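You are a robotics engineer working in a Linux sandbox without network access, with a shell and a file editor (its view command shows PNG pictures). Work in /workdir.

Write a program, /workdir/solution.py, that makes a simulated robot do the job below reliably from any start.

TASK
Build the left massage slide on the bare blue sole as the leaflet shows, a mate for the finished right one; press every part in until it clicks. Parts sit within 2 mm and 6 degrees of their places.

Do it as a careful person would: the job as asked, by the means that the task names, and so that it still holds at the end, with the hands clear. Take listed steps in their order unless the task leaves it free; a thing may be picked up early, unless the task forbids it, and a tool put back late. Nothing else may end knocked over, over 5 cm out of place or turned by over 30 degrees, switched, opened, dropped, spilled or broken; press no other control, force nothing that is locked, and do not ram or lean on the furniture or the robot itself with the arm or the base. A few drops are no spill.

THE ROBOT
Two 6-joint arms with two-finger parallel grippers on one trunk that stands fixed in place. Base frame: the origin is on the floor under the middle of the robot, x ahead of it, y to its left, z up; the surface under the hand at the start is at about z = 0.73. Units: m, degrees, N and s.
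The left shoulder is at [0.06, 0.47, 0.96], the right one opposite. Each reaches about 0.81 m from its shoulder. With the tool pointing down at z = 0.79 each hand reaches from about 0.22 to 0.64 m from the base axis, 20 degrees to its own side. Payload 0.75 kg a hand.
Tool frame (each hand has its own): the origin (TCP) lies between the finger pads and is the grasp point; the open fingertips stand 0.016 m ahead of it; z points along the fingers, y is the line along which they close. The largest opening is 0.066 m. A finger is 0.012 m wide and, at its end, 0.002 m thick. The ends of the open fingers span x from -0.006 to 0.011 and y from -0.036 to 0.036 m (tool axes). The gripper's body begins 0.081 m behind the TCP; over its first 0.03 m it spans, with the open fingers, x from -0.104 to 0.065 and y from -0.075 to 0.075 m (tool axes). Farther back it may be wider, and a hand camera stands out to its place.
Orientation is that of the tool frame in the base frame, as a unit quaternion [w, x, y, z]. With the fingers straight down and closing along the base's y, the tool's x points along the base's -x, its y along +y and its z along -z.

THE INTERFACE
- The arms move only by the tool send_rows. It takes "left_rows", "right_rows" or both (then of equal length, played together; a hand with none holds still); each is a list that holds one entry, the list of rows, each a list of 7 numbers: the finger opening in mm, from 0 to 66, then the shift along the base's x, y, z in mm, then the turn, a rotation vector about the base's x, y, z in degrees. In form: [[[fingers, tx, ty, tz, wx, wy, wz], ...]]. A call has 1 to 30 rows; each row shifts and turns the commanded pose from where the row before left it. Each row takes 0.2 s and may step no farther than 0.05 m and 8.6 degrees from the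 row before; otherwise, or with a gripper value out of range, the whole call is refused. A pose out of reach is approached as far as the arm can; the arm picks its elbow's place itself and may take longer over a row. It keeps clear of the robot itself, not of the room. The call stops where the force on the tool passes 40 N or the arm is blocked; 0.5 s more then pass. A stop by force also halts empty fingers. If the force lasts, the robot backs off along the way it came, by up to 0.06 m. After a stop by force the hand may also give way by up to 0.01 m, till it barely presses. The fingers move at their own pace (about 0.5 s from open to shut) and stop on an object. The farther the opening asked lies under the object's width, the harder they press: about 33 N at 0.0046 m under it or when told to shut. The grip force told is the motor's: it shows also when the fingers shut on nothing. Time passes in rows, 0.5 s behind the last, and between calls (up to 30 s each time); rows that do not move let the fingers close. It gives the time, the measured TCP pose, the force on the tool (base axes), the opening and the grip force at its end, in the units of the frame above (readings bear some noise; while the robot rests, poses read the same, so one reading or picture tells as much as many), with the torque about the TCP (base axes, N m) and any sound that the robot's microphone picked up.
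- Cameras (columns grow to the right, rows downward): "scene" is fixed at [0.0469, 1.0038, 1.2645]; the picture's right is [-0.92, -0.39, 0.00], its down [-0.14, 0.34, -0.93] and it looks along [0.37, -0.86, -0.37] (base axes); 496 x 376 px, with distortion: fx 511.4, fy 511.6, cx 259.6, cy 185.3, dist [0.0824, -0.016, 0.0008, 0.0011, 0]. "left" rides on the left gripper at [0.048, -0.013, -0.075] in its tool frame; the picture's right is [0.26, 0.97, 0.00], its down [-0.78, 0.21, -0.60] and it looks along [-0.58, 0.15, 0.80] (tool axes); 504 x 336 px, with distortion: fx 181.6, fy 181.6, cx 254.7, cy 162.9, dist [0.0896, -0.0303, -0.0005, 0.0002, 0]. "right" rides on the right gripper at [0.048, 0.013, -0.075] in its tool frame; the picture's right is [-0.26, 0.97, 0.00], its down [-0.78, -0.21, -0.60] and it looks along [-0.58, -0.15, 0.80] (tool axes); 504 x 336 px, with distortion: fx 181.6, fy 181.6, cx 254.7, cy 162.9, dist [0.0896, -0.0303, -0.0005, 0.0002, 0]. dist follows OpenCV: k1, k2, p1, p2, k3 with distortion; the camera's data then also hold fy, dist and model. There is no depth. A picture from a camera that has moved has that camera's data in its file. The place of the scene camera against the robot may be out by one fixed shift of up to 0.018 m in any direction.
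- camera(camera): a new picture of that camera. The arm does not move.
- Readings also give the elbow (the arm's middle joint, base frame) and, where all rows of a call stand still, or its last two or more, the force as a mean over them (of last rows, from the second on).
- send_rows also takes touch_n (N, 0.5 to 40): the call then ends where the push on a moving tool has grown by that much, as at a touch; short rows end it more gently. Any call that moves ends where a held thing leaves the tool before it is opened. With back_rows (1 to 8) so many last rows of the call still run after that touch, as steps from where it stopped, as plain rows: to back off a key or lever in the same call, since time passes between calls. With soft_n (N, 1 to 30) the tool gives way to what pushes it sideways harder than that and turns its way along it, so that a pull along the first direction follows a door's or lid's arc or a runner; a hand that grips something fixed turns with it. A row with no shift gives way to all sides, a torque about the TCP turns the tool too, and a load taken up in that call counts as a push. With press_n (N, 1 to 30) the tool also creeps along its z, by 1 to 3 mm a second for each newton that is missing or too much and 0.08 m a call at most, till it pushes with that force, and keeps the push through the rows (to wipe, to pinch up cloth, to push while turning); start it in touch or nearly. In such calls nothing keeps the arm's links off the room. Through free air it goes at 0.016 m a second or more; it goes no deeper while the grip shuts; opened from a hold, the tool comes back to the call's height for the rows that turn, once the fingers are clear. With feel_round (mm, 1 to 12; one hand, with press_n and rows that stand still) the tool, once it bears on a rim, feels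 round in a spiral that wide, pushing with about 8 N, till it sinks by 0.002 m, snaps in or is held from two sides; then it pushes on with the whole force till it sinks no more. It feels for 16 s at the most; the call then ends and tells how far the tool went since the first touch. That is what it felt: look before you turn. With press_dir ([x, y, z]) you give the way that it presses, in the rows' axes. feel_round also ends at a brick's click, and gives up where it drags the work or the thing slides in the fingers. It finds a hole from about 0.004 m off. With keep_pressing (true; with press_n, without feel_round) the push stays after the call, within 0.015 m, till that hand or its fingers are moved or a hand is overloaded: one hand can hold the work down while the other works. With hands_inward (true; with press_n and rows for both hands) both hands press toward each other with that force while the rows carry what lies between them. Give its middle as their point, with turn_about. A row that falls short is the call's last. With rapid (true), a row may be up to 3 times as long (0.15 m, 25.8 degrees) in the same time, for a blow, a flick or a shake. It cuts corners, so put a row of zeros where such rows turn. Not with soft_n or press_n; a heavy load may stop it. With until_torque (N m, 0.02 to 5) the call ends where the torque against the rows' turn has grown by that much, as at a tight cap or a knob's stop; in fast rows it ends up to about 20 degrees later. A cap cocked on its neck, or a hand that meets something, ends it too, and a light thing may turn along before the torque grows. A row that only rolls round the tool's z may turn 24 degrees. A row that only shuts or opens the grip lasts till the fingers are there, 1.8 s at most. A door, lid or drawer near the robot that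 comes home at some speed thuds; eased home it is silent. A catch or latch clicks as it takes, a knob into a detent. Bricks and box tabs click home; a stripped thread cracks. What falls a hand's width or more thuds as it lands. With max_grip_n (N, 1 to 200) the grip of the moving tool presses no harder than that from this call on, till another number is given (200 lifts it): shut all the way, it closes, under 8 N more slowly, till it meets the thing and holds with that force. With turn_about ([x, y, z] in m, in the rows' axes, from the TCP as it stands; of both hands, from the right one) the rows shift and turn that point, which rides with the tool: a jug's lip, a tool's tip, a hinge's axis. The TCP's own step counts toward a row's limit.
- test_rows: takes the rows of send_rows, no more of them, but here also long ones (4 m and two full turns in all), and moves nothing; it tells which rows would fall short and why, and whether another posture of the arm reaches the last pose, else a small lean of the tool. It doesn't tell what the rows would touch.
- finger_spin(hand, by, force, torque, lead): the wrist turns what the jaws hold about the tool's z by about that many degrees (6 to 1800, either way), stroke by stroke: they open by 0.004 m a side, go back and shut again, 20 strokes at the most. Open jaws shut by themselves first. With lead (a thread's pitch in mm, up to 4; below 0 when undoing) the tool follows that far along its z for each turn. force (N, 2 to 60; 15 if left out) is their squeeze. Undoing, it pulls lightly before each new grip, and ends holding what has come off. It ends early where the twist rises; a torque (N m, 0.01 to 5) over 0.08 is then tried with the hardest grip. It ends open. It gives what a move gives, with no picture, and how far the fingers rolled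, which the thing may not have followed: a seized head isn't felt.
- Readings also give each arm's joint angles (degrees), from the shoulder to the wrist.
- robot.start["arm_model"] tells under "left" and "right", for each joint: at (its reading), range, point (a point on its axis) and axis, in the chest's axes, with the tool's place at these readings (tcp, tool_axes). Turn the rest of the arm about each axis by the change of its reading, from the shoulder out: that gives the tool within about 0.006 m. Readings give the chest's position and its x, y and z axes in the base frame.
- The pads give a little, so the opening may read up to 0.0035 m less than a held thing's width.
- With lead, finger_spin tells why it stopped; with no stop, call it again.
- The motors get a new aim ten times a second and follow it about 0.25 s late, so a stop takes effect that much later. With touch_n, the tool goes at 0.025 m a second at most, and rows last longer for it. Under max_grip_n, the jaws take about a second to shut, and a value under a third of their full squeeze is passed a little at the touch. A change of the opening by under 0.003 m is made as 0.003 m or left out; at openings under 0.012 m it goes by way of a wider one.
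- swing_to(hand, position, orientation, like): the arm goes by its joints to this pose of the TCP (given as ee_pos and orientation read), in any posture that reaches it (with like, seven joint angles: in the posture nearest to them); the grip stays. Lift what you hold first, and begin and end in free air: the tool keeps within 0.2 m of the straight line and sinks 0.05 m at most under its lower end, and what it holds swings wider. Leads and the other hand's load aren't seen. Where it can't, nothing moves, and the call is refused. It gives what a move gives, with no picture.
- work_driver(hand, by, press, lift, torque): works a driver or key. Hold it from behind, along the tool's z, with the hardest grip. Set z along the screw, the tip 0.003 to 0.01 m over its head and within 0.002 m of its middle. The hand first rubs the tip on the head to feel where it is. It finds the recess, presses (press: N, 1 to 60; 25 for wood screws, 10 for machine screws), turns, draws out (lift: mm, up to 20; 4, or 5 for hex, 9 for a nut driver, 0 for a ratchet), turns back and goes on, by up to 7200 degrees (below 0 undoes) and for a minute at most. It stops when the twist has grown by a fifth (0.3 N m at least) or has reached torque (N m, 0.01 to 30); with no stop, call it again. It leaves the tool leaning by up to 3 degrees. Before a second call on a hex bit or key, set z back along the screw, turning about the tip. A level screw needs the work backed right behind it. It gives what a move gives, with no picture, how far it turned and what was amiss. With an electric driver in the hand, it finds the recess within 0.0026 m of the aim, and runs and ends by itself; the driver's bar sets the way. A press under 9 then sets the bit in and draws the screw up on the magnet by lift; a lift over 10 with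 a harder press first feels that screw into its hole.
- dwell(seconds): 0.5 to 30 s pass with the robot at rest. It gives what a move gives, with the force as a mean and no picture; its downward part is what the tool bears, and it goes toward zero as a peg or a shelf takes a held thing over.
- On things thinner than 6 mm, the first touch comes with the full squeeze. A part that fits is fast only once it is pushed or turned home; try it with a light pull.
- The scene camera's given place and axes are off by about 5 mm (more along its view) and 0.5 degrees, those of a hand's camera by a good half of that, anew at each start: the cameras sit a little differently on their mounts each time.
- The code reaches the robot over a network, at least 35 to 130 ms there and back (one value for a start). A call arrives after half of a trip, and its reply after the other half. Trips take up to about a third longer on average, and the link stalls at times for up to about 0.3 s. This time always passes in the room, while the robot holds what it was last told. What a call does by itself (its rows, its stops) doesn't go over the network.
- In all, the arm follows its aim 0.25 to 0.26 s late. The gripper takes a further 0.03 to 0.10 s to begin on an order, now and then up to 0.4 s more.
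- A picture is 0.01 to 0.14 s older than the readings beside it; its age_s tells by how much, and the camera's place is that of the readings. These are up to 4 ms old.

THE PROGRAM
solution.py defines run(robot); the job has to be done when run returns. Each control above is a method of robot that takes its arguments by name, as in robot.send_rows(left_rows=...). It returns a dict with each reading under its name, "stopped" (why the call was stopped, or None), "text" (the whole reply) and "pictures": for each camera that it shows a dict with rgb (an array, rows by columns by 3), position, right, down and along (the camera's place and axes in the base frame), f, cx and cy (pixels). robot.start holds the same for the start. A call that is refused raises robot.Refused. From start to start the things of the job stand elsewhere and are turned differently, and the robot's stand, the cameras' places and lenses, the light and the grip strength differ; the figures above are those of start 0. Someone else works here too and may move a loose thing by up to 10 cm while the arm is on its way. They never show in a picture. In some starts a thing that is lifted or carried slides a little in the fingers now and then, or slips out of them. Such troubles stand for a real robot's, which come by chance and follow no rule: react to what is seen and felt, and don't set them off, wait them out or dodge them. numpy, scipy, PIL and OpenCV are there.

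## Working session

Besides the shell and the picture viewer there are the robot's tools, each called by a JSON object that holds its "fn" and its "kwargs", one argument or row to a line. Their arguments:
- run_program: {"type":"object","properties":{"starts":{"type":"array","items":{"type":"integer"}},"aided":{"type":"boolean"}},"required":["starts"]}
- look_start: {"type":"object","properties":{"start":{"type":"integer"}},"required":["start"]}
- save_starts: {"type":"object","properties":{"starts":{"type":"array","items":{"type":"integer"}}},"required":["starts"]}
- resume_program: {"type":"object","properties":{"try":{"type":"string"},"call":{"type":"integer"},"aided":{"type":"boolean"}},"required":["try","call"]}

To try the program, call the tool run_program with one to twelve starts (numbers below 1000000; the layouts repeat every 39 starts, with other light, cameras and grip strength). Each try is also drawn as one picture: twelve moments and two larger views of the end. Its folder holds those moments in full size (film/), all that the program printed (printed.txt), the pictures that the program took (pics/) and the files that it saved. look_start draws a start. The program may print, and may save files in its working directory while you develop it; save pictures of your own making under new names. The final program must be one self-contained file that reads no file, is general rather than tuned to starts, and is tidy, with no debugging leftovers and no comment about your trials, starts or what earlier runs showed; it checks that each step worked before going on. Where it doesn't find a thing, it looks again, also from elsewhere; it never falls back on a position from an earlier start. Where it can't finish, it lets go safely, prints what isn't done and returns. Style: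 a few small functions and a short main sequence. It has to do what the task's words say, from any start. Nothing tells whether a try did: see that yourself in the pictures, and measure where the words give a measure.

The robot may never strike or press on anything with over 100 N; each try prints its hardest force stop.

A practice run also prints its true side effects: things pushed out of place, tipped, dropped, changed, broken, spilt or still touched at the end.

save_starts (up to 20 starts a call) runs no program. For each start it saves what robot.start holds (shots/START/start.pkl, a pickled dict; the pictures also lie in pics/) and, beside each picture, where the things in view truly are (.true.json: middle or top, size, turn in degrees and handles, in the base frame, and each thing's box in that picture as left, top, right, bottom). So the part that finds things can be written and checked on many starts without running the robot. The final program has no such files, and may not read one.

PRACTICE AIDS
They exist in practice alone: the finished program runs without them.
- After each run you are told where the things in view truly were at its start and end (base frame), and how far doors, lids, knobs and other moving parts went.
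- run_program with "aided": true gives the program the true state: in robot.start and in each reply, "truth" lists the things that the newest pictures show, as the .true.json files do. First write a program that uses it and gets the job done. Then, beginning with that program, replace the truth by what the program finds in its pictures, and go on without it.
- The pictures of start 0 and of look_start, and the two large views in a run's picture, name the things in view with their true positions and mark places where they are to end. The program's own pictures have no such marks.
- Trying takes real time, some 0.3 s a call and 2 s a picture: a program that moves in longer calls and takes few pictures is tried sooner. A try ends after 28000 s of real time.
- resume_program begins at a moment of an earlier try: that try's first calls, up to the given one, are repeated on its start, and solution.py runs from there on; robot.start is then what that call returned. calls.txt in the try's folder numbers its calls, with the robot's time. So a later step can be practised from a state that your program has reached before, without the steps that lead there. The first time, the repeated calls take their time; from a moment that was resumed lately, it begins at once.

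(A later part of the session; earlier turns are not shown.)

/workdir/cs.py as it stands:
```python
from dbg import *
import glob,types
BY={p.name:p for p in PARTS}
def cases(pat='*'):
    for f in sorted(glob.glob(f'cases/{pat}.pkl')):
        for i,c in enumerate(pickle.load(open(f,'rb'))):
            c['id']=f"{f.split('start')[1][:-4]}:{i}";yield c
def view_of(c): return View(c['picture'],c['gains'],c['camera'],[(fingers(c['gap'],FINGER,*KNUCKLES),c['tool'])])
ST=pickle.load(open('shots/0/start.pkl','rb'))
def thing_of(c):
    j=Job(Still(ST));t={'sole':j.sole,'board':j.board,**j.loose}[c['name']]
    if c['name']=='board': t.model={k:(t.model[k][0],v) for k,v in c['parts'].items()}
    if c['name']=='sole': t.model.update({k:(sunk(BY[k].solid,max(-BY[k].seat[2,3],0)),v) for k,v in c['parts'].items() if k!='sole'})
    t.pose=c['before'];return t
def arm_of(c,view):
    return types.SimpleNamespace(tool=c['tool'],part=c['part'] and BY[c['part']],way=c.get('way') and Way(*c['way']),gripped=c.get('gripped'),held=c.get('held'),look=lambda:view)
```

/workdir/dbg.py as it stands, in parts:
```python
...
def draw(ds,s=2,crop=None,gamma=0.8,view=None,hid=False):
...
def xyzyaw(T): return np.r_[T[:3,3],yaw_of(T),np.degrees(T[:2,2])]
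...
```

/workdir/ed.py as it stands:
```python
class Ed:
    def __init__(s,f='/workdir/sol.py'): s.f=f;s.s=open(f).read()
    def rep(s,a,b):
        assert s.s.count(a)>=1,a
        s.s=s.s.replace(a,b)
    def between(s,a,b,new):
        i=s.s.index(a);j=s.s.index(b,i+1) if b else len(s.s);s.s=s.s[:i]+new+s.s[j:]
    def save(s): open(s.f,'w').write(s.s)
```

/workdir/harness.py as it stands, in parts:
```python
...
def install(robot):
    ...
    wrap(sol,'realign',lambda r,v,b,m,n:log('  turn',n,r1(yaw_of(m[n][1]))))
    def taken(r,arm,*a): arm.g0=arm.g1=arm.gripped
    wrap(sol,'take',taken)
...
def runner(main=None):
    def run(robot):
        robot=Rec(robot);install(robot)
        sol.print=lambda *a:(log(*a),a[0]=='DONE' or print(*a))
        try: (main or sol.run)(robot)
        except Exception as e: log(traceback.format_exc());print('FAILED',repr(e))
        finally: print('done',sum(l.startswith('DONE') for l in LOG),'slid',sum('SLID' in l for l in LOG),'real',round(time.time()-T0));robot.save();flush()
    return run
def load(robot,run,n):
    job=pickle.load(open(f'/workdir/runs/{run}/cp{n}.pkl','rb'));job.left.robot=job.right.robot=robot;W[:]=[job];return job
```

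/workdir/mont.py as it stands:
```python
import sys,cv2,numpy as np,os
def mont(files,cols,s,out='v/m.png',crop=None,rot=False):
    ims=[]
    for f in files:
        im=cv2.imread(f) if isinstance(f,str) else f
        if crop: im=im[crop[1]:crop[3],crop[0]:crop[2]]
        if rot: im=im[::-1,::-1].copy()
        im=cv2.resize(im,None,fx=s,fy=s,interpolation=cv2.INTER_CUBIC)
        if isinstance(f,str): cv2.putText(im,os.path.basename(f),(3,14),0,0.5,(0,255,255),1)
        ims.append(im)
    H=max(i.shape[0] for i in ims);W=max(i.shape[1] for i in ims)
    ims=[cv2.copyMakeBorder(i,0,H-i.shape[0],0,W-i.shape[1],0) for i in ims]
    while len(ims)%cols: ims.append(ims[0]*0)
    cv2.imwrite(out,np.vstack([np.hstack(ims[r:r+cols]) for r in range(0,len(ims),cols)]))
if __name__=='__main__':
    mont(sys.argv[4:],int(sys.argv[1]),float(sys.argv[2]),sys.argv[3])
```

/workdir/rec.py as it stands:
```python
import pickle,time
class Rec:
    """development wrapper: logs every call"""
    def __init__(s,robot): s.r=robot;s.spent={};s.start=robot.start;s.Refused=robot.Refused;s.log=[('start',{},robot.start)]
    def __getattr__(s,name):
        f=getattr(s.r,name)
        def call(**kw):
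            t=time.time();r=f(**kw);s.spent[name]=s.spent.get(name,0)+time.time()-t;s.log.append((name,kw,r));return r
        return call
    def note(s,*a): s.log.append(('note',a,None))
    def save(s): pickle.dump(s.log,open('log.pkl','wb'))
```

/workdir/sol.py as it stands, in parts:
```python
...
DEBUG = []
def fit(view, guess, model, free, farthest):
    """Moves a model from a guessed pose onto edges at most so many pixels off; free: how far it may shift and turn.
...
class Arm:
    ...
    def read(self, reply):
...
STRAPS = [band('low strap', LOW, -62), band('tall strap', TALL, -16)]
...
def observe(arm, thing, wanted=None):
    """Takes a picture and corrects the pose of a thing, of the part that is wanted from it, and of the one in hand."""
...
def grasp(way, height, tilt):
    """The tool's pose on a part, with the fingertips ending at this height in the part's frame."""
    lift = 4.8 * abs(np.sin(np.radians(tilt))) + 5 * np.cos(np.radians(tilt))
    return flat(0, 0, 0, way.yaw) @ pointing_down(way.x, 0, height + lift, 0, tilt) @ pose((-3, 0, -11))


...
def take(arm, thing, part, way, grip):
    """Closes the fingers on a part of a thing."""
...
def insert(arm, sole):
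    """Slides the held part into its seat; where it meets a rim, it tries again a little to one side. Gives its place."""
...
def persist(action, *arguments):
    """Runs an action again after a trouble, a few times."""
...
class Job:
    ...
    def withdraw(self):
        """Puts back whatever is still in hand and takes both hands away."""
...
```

```bash
cd /workdir; cut -c1-200 runs/035_start134/log.txt | head -70
```

```text
== mount low strap after call 0 real 1060 offsets 0.7 -0.1 0.0 -2.4 1.8 -4.0 | -0.5 -0.3 -0.2 1.9 2.4 2.3
    follow err 1.2 -2.3 16.1 -0.0 -1.5 0.7 tcp 301.2 357.7 976.1 F0  q 25.4 -15.9 123.2 -0.6 71.5 26.3
plan low strap w 34 tilt 5 q 19.9 24.5 112.8 5.5 45.9 47.7
  see low strap 388.5 -335.7 741.1 -33.2 0.3 0.2 d1 [0.93 n552]
  see low strap 388.5 -335.7 741.1 -33.2 0.3 0.2 d2 [0.00 n526]
the low strap is not where it was: trying again
  match low strap 0.88 348.3 -397.3 753.6 152.3 26.6 50.7 d3 [0.88 n572]
STAND UP
  see low strap 339.8 -408.7 748.3 151.4 27.4 50.3 d4 [0.96 n358]
  see low strap 340.7 -408.4 750.0 153.1 26.0 51.1 d5 [0.85 n373]
  see low strap 342.6 -409.8 743.7 150.1 28.7 49.6 d6 [0.70 n328]
    nudge tcp 310.5 -372.9 758.1 F8 
    grip 0 gap 6.3 tcp 310.8 -373.2 757.8 F8 
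  see low strap 342.6 -409.8 743.7 150.1 28.7 49.6 d7 [0.52 n130]
  set down 550.0 -420.0 739.0 -160.0 0.0 0.0 q -13.1 60.2 64.9 37.0 91.8 -130.2
    nudge 369.9 246.7 5.5 F3 | 370.8 249.1 4.6 F4 | 370.8 249.3 4.3 F6 
    push 0: 371.4 251.8 4.9 F0 
    grip 26 gap 26.1 tcp 518.1 -451.3 763.2 F-2 
plan low strap w 34 tilt 0 q 5.9 40.9 81.4 0.0 57.7 -14.1
  see low strap 550.0 -420.0 739.0 -160.0 0.0 0.0 d8 [0.42 n459]
the low strap is not where it was: trying again
  match low strap 0.84 553.9 -403.3 756.1 -161.8 -17.9 54.4 d9 [0.85 n547]
STAND UP
  see low strap 546.7 -412.8 748.5 -163.2 -16.5 54.8 d10 [0.94 n435]
  see low strap 547.8 -414.2 749.6 -163.1 -16.6 54.8 d11 [0.87 n370]
  see low strap 548.1 -414.5 749.5 -163.1 -16.7 54.8 d12 [0.91 n336]
    nudge tcp 501.7 -421.3 768.1 F2 | tcp 501.4 -421.3 767.3 F3 
    grip 0 gap 3.3 tcp 501.2 -421.1 767.1 F2 
  see low strap 549.2 -422.7 749.5 -171.9 -8.1 56.7 d13 [0.88 n163]
  set down 340.0 -350.0 747.0 140.0 36.8 43.9 q 32.3 18.4 129.9 -0.6 35.9 -17.6
    nudge 320.7 32.2 11.0 F3 | 320.9 30.9 8.6 F2 | 318.9 32.1 6.7 F3 | 319.1 34.2 4.6 F2 | 318.1 33.5 2.5 F4 | 318.2 33.5 1.3 F4 | 318.3 33.5 1.0 F10 
    push 0: 318.4 33.5 1.1 F6 
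    grip 26 gap 26.4 tcp 310.7 -312.9 765.6 F2 
STAND UP
  see low strap 339.3 -346.9 752.4 140.3 36.6 44.1 d14 [0.90 n231]
  see low strap 340.2 -347.2 750.6 142.3 35.0 45.3 d15 [0.88 n338]
  see low strap 342.2 -348.4 744.0 138.4 37.9 42.9 d16 [0.84 n371]
    nudge tcp 317.5 -306.9 757.9 F2 | tcp 316.8 -307.1 756.7 F6 | tcp 316.9 -307.3 756.4 F10 
    grip 0 gap 6.6 tcp 317.5 -308.1 755.4 F10 
  see low strap 342.2 -348.4 744.0 138.4 37.9 42.9 d17 [0.57 n145]
  set down 550.0 -420.0 739.0 -160.0 0.0 0.0 q -12.6 60.3 64.9 36.9 91.8 -130.4
    nudge 370.5 246.4 6.4 F9 
    push 0: 369.9 247.7 6.9 F3 
    grip 26 gap 25.7 tcp 513.6 -446.2 763.6 F0 
plan low strap w 34 tilt 0 q 5.9 40.9 81.4 0.0 57.7 -14.1
  see low strap 550.0 -420.0 739.0 -160.0 0.0 0.0 d18 [0.41 n404]
the low strap is not where it was: trying again
  match low strap 0.86 542.8 -405.3 755.3 -157.1 -22.3 52.8 d19 [0.87 n551]
STAND UP
  see low strap 534.7 -414.9 748.6 -157.1 -22.3 52.8 d20 [0.82 n394]
  see low strap 535.7 -415.9 749.7 -157.3 -22.1 52.8 d21 [0.79 n309]
  see low strap 535.4 -416.5 749.7 -157.4 -22.0 52.9 d22 [0.83 n288]
    nudge tcp 574.8 -391.7 770.5 F3 | tcp 575.3 -391.6 768.6 F3 
    grip 0 gap 3.3 tcp 575.1 -392.1 768.4 F3 
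  see low strap 538.6 -422.7 749.8 -149.5 -29.1 49.3 d23 [0.66 n199]
  set down 340.0 -420.0 747.0 80.0 56.4 -9.9 q -0.2 17.8 131.7 1.4 36.7 9.0
    nudge 389.4 37.0 12.2 F3 | 388.4 36.2 10.4 F3 | 389.4 38.1 8.9 F3 | 388.5 39.5 7.2 F3 | 388.6 38.5 5.6 F8 
    push 0: 388.7 38.4 5.7 F2 
    grip 26 gap 26.1 tcp 339.7 -468.3 767.7 F1 
STAND UP
  see low strap 339.9 -417.2 752.9 81.7 56.7 -8.3 d24 [0.94 n141]
  see low strap 340.7 -417.8 751.0 79.6 56.4 -10.3 d25 [0.93 n209]
  see low strap 341.3 -418.1 751.3 79.3 56.3 -10.6 d26 [0.69 n234]
    nudge tcp 347.5 -465.4 768.7 F2 | tcp 346.3 -465.3 766.3 F3 | tcp 346.9 -465.8 764.7 F3 
    grip 0 gap 5.3 tcp 347.2 -466.0 764.5 F5 
  see low strap 344.5 -418.5 751.2 76.4 55.7 -13.4 d27 [0.71 n153]
  set down 340.0 -280.0 739.0 0.0 0.0 0.0 q 53.7 48.3 93.6 -19.8 87.7 150.9
    nudge 249.6 26.6 0.4 F2 | 248.3 27.4 -0.6 F2 | 248.4 27.5 -2.5 F3 | 248.7 27.6 -3.4 F5 | 248.7 27.9 -3.3 F11 
    push 0: 248.8 27.9 -3.1 F4 
    grip 26 gap 26.1 tcp 295.6 -263.9 756.2 F2 
```

View /workdir/runs/035_start134/film.png

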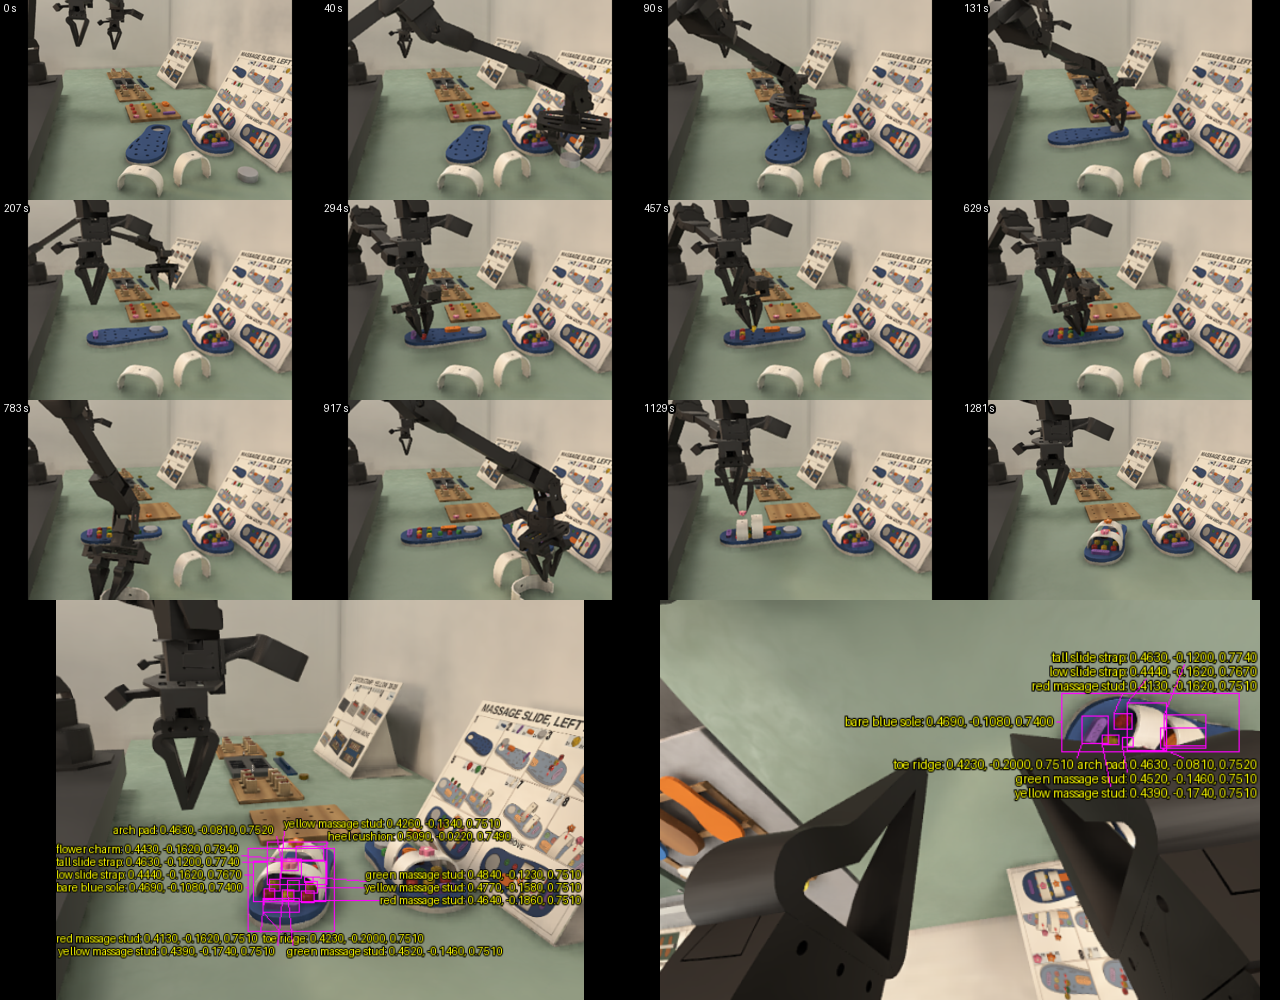

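```bash
cd /workdir && R=runs/035_start134; python mont.py 3 0.6 v/m.png $R/d004* $R/d005* $R/d006* $R/d007* $R/d008* $R/d009* $R/d025* $R/d026* $R/d027*; python -c "
import cv2;print(cv2.imread('v/m.png').shape)"; cat dbg.py; sed -n 70,85p $R/log.txt | cut -c1-200
```

```text
(1209, 1815, 3)
from sol import *
import sol,pickle
from mont import mont
np.set_printoptions(precision=2,suppress=True,linewidth=170)
def draw(ds,s=2,crop=None,gamma=0.8,view=None,hid=False):
    if isinstance(ds,dict): ds=[ds]
    view=view or ds[0]['view']
    im=(255*np.clip(view.rgb[...,::-1]/255,0,1)**gamma).astype(np.uint8)
    if hid: im[view.hidden>0,0]=120
    im=cv2.resize(im,None,fx=s,fy=s,interpolation=cv2.INTER_CUBIC)
    for d in ds:
        uv=view.pixels(carry(d['T'],d['points']))
        for u,ok,r in zip(uv,d['seen'],d['r']):
            c=(0,255,0) if ok and abs(r)<1 else (0,255,255) if ok else (0,0,255)
            x,y=np.round((u+.5)*s-.5).astype(int)
            if 0<=y<im.shape[0] and 0<=x<im.shape[1]: im[y:y+1+(s>2),x:x+1+(s>2)]=c
    if crop: im=im[crop[1]*s:crop[3]*s,crop[0]*s:crop[2]*s]
    return im
class Still:
    """a robot that only shows its start"""
    def __init__(s,st): s.start=st
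    def camera(s,camera): return s.start
def vec(T): return apart(T,np.eye(4))
def xyzyaw(T): return np.r_[T[:3,3],yaw_of(T),np.degrees(T[:2,2])]
def scatter(x,y,c=None,title='',size=220):
    im=np.full((size,size,3),255,np.uint8);x=np.array(x,float);y=np.array(y,float)
    mx,my=abs(x).max()*1.05+1e-9,abs(y).max()*1.05+1e-9
    cv2.line(im,(size//2,0),(size//2,size),(200,200,200));cv2.line(im,(0,size//2),(size,size//2),(200,200,200))
    pal=[(200,0,0),(0,150,0),(0,0,220),(0,0,0),(200,0,200),(0,160,200)]
    for i in range(len(x)): cv2.circle(im,(int(size/2*(1+x[i]/mx)),int(size/2*(1-y[i]/my))),1,pal[int(c[i])%6 if c is not None else 0],-1)
    cv2.putText(im,f'{title} {mx:.2f} {my:.2f}',(2,12),0,.42,(0,0,0));cv2.rectangle(im,(0,0),(size-1,size-1),(0,0,0))
    return im
    grip 26 gap 26.1 tcp 295.6 -263.9 756.2 F2 
plan low strap w 34 tilt 5 q 32.2 21.1 119.1 3.8 44.1 29.4
  see low strap 339.4 -273.0 740.8 0.6 0.8 -0.5 d28 [0.94 n555]
  see low strap 340.5 -274.0 740.6 0.5 0.2 0.1 d29 [0.95 n508]
  see low strap 341.3 -274.6 740.5 0.3 0.5 0.2 d30 [0.94 n461]
    nudge tcp 347.1 -274.7 787.2 F2 | tcp 345.4 -274.3 784.4 F2 
    grip 0 gap 31.0 tcp 345.5 -274.3 784.4 F4 
  see low strap 341.5 -274.2 740.6 0.3 0.5 -0.0 d31 [0.94 n388]
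  see sole 391.0 -37.9 749.4 -95.4 0.6 0.6 d32 [0.96 n383] [0.96 n383] rel -3.2 2.2 43.4 -0.6 -2.0 -178.9 | slip -0.1 0.1 0.2 -0.0 0.3 0.1
  see sole 391.4 -38.4 749.4 -95.6 0.5 0.5 d33 [0.94 n386] [0.94 n386] rel 0.8 1.4 27.5 -0.3 -0.2 179.7 | slip -0.1 0.1 0.2 -0.1 0.4 0.1
  see sole 392.0 -38.1 749.6 -95.7 0.4 0.5 d34 [0.96 n384] [0.96 n384] rel 0.6 -0.3 15.9 -0.5 -0.0 -179.9 | slip -0.2 0.1 0.2 0.0 0.3 0.1
    nudge 0.8 -0.3 13.0 F3 | 0.3 -0.6 11.5 F2 | 1.2 -0.8 8.1 F2 | 1.3 -0.4 7.9 F2 | -0.8 -0.2 7.3 F3 | -1.0 0.5 5.3 F2 
    push 8: 0.6 -0.4 0.6 F2 | 14: 1.1 -0.3 -0.8 F14 | 20: 1.0 -0.2 -1.0 F19 | 26: 0.7 -0.1 -2.1 F23 heard: snap| 0: 0.9 -0.5 -2.0 F4 
    grip 43 gap 42.9 tcp 328.2 -32.7 788.6 F1 
DONE low strap
== mount tall strap after call 153 real 1462 offsets 0.7 -0.1 0.0 -2.4 1.8 -4.0 | -0.5 -0.3 -0.2 1.6 2.3 3.0
```

View /workdir/v/m.png

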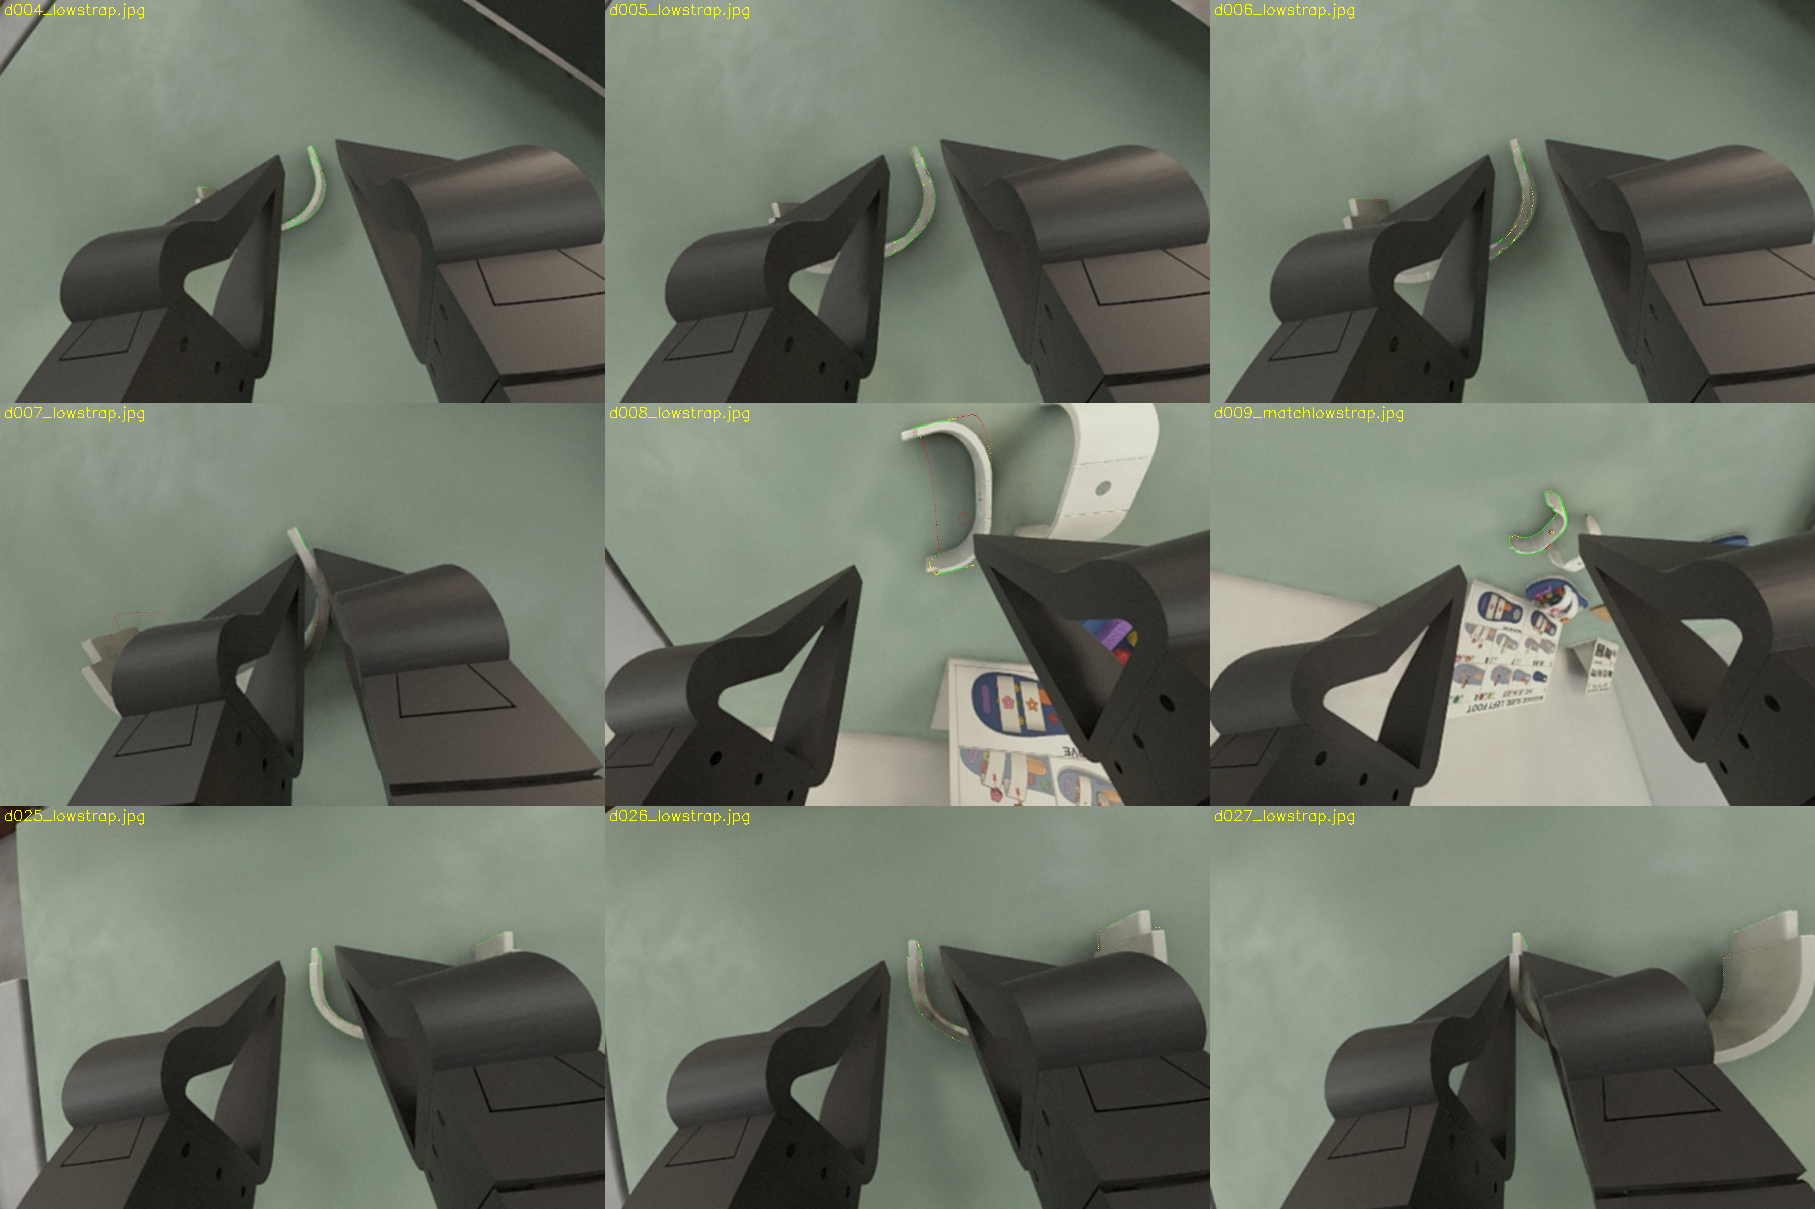

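```bash
cd /workdir && cat > q20.py <<'EOF'
from cs import *
import sol
C=[c for c in pickle.load(open('cases/029_start134.pkl','rb')) if c['ctx']=='low strap' and c['kind']=='observe']
ims=[]
for i in 3,4:
    c=C[i];v=view_of(c);th=thing_of(c)
    print(xyzyaw(c['before']),xyzyaw(c['after']))
    for reach in 14,6,3:
        sol.DEBUG.clear();s,T=fit(v,c['before'],th.model,(20,20,10,4,4,5),reach);print(reach,round(s,2),xyzyaw(T),sol.DEBUG[-1]['sd'])
        if reach in(14,3): ims.append(draw(sol.DEBUG[-1],6,crop=(190,110,290,240)))
    ims.append(cv2.cvtColor(cv2.resize((v.share['pale']*255).astype(np.uint8)[110:240,190:290],None,fx=6,fy=6,interpolation=0),cv2.COLOR_GRAY2BGR))
mont(ims,3,.7)
EOF
python q20.py
```

```text
[ 339.67 -408.47  747.56  150.58   28.14   49.91] [ 341.19 -408.46  749.34  152.63   26.34   50.88]
14 0.87 [ 341.19 -408.46  749.34  152.63   26.34   50.88] [0.11 1.03 0.14 0.33 0.45 0.36]
6 0.87 [ 341.21 -408.46  749.28  152.64   26.33   50.89] [0.11 1.03 0.14 0.33 0.45 0.37]
3 0.88 [ 341.21 -408.45  749.3   152.69   26.29   50.91] [0.11 1.03 0.14 0.33 0.46 0.36]
[ 341.19 -408.46  749.34  152.63   26.34   50.88] [ 342.86 -409.02  744.41  149.79   28.68   49.55]
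14 0.74 [ 342.79 -409.01  744.48  149.9    28.62   49.61] [0.09 0.36 0.09 0.42 0.23 0.33]
6 0.78 [ 342.83 -409.01  744.47  149.93   28.57   49.62] [0.09 0.36 0.09 0.41 0.22 0.32]
3 0.76 [ 342.41 -408.87  748.23  150.31   28.26   49.81] [0.11 1.4  0.08 0.39 0.2  0.33]
```

View /workdir/v/m.png

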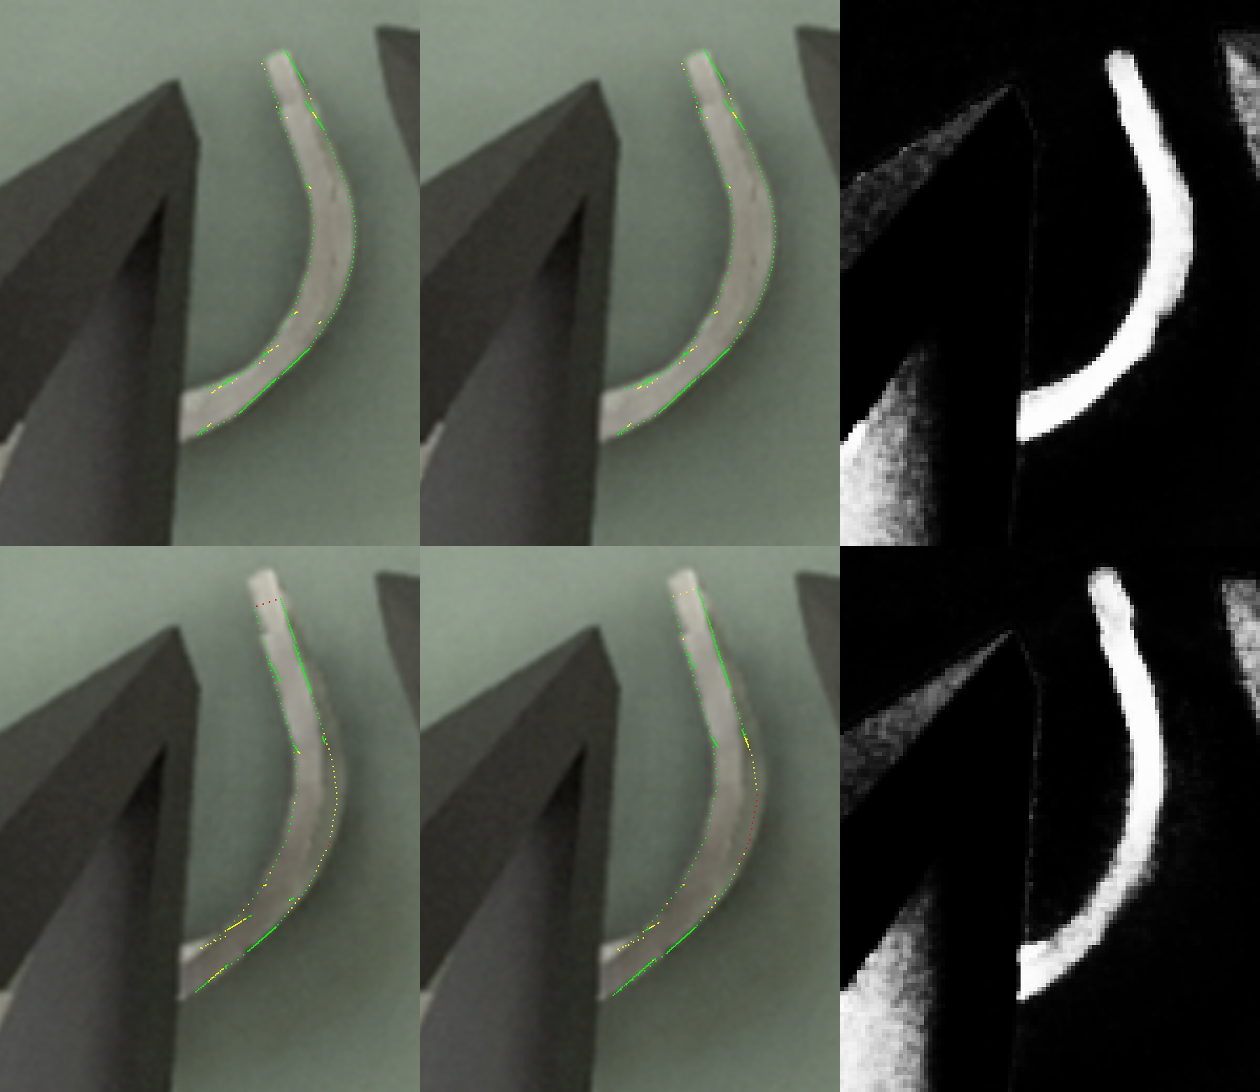

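```bash
cd /workdir && cat > e9.py <<'EOF'
from ed import Ed
e=Ed()
e.rep('''def take(arm, thing, part, way, grip):
    """Closes the fingers on a part of a thing."""''','''def take(arm, thing, part, way, grip, heights=(30, 12, 5)):
    """Closes the fingers on a part of a thing, with a look before the step down to each height."""''')
e.rep("for height in 30, 12, 5:\n        observe(arm, thing, part)","for height in heights:\n        observe(arm, thing, part)")
e.rep("    take(arm, strap, part, way, leaning if room else leg @ grasp(way, -4, 85))\n",
"    grip = leaning if room else leg @ grasp(way, -4, 85)\n    take(arm, strap, part, way, grip, heights=(30, 5))    # from closer, its wall is shaded like the table\n")
e.save()
EOF
python e9.py; cat > solution.py <<'EOF'
import sys; sys.path.insert(0,'/workdir')
import harness, sol
from sol import *
def main(robot):
    job=harness.load(robot,'029_start134',469)
    for arm in job.left,job.right: arm.read(robot.start)
    for part in STRAPS[:1]:
        sol.persist(job.mount,part)
    job.withdraw()
run=harness.runner(main)
EOF
```

```text
(no output)
```

{"fn": "resume_program", "kwargs": {
  "try": "029_start134",
  "call": 469,
  "aided": true
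}}

```text
start 134: the program ran to its end; ended at 788 s after 17 calls; force stops 0; side effects: massage toe is still touched; picture: runs/036_start134/film.png
truly, at the start (base frame, m): bare blue sole middle [0.475, -0.116, 0.74], turned 153.0 degrees; heel cushion middle [0.66, -0.356, 0.74], turned -164.0 degrees; arch pad middle [0.623, 0.241, 0.743], turned 178.0 degrees; toe ridge middle [0.604, 0.122, 0.742], turned 178.0 degrees; red massage stud middle [0.473, 0.266, 0.743], turned 178.0 degrees; yellow massage stud middle [0.523, 0.264, 0.743], turned 178.0 degrees; red massage stud middle [0.472, 0.216, 0.743], turned 178.0 degrees; yellow massage stud middle [0.522, 0.215, 0.743], turned 178.0 degrees; green massage stud middle [0.573, 0.263, 0.743], turned 178.0 degrees; yellow massage stud middle [0.52, 0.165, 0.743], turned 178.0 degrees; green massage stud middle [0.572, 0.213, 0.743], turned 178.0 degrees; red massage stud middle [0.47, 0.166, 0.743], turned 178.0 degrees; green massage stud middle [0.57, 0.163, 0.743], turned 178.0 degrees; low slide strap middle [0.397, -0.337, 0.756], turned 148.0 degrees; tall slide strap middle [0.524, -0.33, 0.764], turned -169.0 degrees; flower charm middle [0.468, 0.116, 0.742], turned 178.0 degrees
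truly, at the end (base frame, m): bare blue sole middle [0.396, -0.034, 0.74], turned 86.0 degrees; heel cushion middle [0.489, -0.042, 0.749], turned 116.0 degrees; arch pad middle [0.419, -0.019, 0.752], turned -94.0 degrees; toe ridge middle [0.293, -0.023, 0.751], turned 85.0 degrees; red massage stud middle [0.416, -0.056, 0.751], turned 75.0 degrees; yellow massage stud middle [0.356, -0.003, 0.751], turned -175.0 degrees; red massage stud middle [0.325, -0.001, 0.751], turned 146.0 degrees; yellow massage stud middle [0.351, -0.059, 0.751], turned 86.0 degrees; green massage stud middle [0.354, -0.031, 0.751], turned 96.0 degrees; yellow massage stud middle [0.323, -0.029, 0.751], turned 146.0 degrees; green massage stud middle [0.446, -0.059, 0.751], turned 105.0 degrees; red massage stud middle [0.321, -0.057, 0.751], turned 96.0 degrees; green massage stud middle [0.386, -0.054, 0.751], turned 126.0 degrees; low slide strap middle [0.358, -0.383, 0.748], turned 165.0 degrees; tall slide strap middle [0.524, -0.33, 0.764], turned -169.0 degrees; star charm middle [0.517, 0.113, 0.742], turned 179.0 degrees
the low strap is not where it was: trying again
FAILED TypeError("install.<locals>.taken() got an unexpected keyword argument 'heights'")
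done 0 slid 0 real 49
```

```bash
cd /workdir && sed -i 's/def taken(r,arm,\*a):/def taken(r,arm,*a,**k):/' harness.py && grep -n "def taken" harness.py
```

```text
43:    def taken(r,arm,*a,**k): arm.g0=arm.g1=arm.gripped
```

{"fn": "resume_program", "kwargs": {
  "try": "029_start134",
  "call": 469,
  "aided": true
}}

```text
start 134: the program ran to its end; ended at 875 s after 64 calls; force stops 0; side effects: none; picture: runs/037_start134/film.png
truly, at the start (base frame, m): bare blue sole middle [0.475, -0.116, 0.74], turned 153.0 degrees; heel cushion middle [0.66, -0.356, 0.74], turned -164.0 degrees; arch pad middle [0.623, 0.241, 0.743], turned 178.0 degrees; toe ridge middle [0.604, 0.122, 0.742], turned 178.0 degrees; red massage stud middle [0.473, 0.266, 0.743], turned 178.0 degrees; yellow massage stud middle [0.523, 0.264, 0.743], turned 178.0 degrees; red massage stud middle [0.472, 0.216, 0.743], turned 178.0 degrees; yellow massage stud middle [0.522, 0.215, 0.743], turned 178.0 degrees; green massage stud middle [0.573, 0.263, 0.743], turned 178.0 degrees; yellow massage stud middle [0.52, 0.165, 0.743], turned 178.0 degrees; green massage stud middle [0.572, 0.213, 0.743], turned 178.0 degrees; red massage stud middle [0.47, 0.166, 0.743], turned 178.0 degrees; green massage stud middle [0.57, 0.163, 0.743], turned 178.0 degrees; low slide strap middle [0.397, -0.337, 0.756], turned 148.0 degrees; tall slide strap middle [0.524, -0.33, 0.764], turned -169.0 degrees; flower charm middle [0.468, 0.116, 0.742], turned 178.0 degrees
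truly, at the end (base frame, m): bare blue sole middle [0.394, -0.035, 0.74], turned 86.0 degrees; heel cushion middle [0.488, -0.042, 0.749], turned 117.0 degrees; arch pad middle [0.417, -0.02, 0.752], turned -94.0 degrees; toe ridge middle [0.292, -0.025, 0.751], turned 85.0 degrees; red massage stud middle [0.415, -0.057, 0.751], turned 75.0 degrees; yellow massage stud middle [0.354, -0.005, 0.751], turned -174.0 degrees; yellow massage stud middle [0.35, -0.06, 0.751], turned 86.0 degrees; green massage stud middle [0.352, -0.032, 0.751], turned 96.0 degrees; green massage stud middle [0.445, -0.059, 0.751], turned 105.0 degrees; red massage stud middle [0.319, -0.058, 0.751], turned 96.0 degrees; green massage stud middle [0.385, -0.055, 0.751], turned 127.0 degrees; low slide strap middle [0.334, -0.031, 0.767], turned -95.0 degrees; tall slide strap middle [0.524, -0.33, 0.764], turned -169.0 degrees; flower charm middle [0.467, 0.114, 0.742], turned 179.0 degrees; star charm middle [0.517, 0.113, 0.742], turned 179.0 degrees; figure nine type middle [0.478, 0.465, 0.753], turned -90.0 degrees
the low strap is not where it was: trying again
done 1 slid 0 real 159
```

```bash
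cd /workdir && cut -c1-200 runs/037_start134/log.txt | head -60
```

```text
== mount low strap after call 0 real 3 offsets 0.7 -0.1 0.0 -2.4 1.8 -4.0 | -0.5 -0.3 -0.2 1.9 2.4 2.3
    follow err 1.2 -2.3 16.1 -0.0 -1.5 0.7 tcp 301.2 357.7 976.1 F0  q 25.4 -15.9 123.2 -0.6 71.5 26.3
plan low strap w 34 tilt 5 q 19.9 24.5 112.8 5.5 45.9 47.7
  see low strap 388.5 -335.7 741.1 -33.1 0.1 0.2 d1 [0.93 n554]
  see low strap 388.5 -335.7 741.1 -33.1 0.1 0.2 d2 [0.00 n523]
the low strap is not where it was: trying again
  match low strap 0.89 347.9 -398.7 754.3 152.1 26.8 50.6 d3 [0.90 n555]
STAND UP
  see low strap 340.5 -408.7 746.8 151.1 27.7 50.2 d4 [0.97 n326]
  see low strap 341.5 -408.5 747.1 154.0 25.1 51.5 d5 [0.86 n358]
    nudge tcp 305.9 -375.0 761.8 F3 | tcp 308.3 -374.4 760.0 F3 
    grip 0 gap 6.6 tcp 308.7 -374.6 760.0 F5 
  see low strap 341.5 -408.5 747.1 154.0 25.1 51.5 d6 [0.30 n122]
  set down 550.0 -420.0 739.0 -160.0 0.0 0.0 q -12.7 60.3 65.0 37.4 92.1 -130.3
    nudge 369.9 248.3 5.9 F3 | 370.3 248.2 5.2 F5 | 370.3 248.3 5.0 F7 
    push 0: 370.0 248.2 5.0 F4 
    grip 26 gap 26.1 tcp 512.8 -442.3 763.1 F2 
plan low strap w 34 tilt 0 q 5.9 40.9 81.4 0.0 57.7 -14.1
  see low strap 549.3 -422.9 742.3 -161.7 0.9 -1.4 d7 [0.95 n552]
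  see low strap 549.9 -423.8 742.4 -162.1 0.6 -1.2 d8 [0.94 n506]
  see low strap 550.0 -424.1 742.7 -162.1 0.7 -1.1 d9 [0.95 n506]
    nudge tcp 553.1 -424.1 790.7 F2 | tcp 552.9 -424.2 789.1 F3 | tcp 554.1 -424.1 788.3 F3 | tcp 552.2 -424.2 785.3 F2 
    grip 0 gap 30.4 tcp 552.1 -425.1 785.1 F2 
  see low strap 550.4 -424.8 742.5 -162.1 -0.0 -1.0 d10 [0.98 n367]
  see sole 390.7 -37.5 749.1 -95.1 0.6 0.8 d11 [0.98 n368] [0.98 n368] rel -2.4 3.4 54.2 -0.7 1.9 1.1 | slip 0.1 -0.2 0.2 -0.1 -0.4 0.2
  see sole 391.8 -37.8 749.1 -95.4 0.6 0.4 d12 [0.98 n367] [0.98 n367] rel 2.1 1.2 22.3 0.1 -0.8 -0.1 | slip 0.1 -0.1 0.2 -0.1 -0.5 0.1
  see sole 392.0 -38.1 749.4 -95.6 0.5 0.5 d13 [0.97 n370] [0.97 n370] rel -0.8 -0.9 17.0 0.2 0.0 -0.0 | slip 0.1 -0.1 0.2 -0.1 -0.4 0.2
    nudge 1.1 -0.5 12.2 F1 | 0.9 -1.0 11.9 F2 | -0.1 0.6 10.3 F2 | -0.7 0.6 9.8 F2 | -0.9 -0.6 9.2 F2 | -0.5 -0.7 8.9 F1 | 0.6 0.0 8.6 F1 | 0.1 -0.4 7.8 F2 | 0.8 0.3 6.0 F2 | 0.0 0.1 5.3 F2 
    push 8: 1.6 -1.2 -0.2 F3 | 14: 1.9 -1.0 -0.7 F14 | 20: 1.9 -1.1 -1.0 F21 | 26: 2.0 -0.7 -1.9 F22 heard: snap| 0: 2.1 -1.1 -1.7 F5 | 0: 2.1 -1.2 -1.7 F-0 
    grip 43 gap 43.6 tcp 329.8 -31.6 790.7 F-0 
DONE low strap
```

```bash
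cd /workdir && R=runs/037_start134; python mont.py 2 1 v/m.png $R/d005* $R/d006* runs/035_start134/d013* runs/035_start134/d027*; grep -l "STAND UP" runs/*/log.txt; for r in $(grep -l "STAND UP" runs/0[12]*/log.txt); do echo $r; grep -A12 "STAND UP" $r | grep -E "grip 0|see|set down" | head -7 | cut -c1-140; done | head -60
```

```text
runs/026_start59/log.txt
runs/029_start134/log.txt
runs/035_start134/log.txt
runs/036_start134/log.txt
runs/037_start134/log.txt
runs/026_start59/log.txt
  see low strap 336.9 -359.5 736.9 157.0 22.5 52.6 d4 [0.94 n213]
  see low strap 340.1 -362.8 747.8 155.1 23.9 52.0 d5 [0.81 n335]
  see low strap 341.5 -365.7 744.8 152.3 26.2 50.9 d6 [0.77 n312]
    grip 0 gap 6.3 tcp 306.5 -331.6 752.8 F5 
  see low strap 344.8 -367.1 740.0 163.7 16.1 55.0 d7 [0.63 n131]
  set down 480.0 -420.0 739.0 -140.0 0.0 0.0 q -9.1 60.5 64.1 21.0 104.5 -134.7
  see low strap 469.3 -418.5 743.9 -138.4 -38.0 42.8 d10 [0.92 n180]
runs/029_start134/log.txt
  see low strap 339.7 -408.5 747.6 150.6 28.1 49.9 d103 [0.98 n337]
  see low strap 341.2 -408.5 749.3 152.6 26.3 50.9 d104 [0.88 n354]
  see low strap 342.9 -409.0 744.4 149.8 28.7 49.6 d105 [0.79 n367]
    grip 0 gap 6.6 tcp 309.8 -373.9 756.1 F7 
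  see low strap 342.9 -409.0 744.4 149.8 28.7 49.6 d106 [0.62 n127]
  see low strap 345.5 -403.2 752.7 156.2 23.1 52.4 d108 [0.98 n237]
  see low strap 347.3 -403.4 747.7 159.3 20.2 53.6 d109 [0.89 n358]
```

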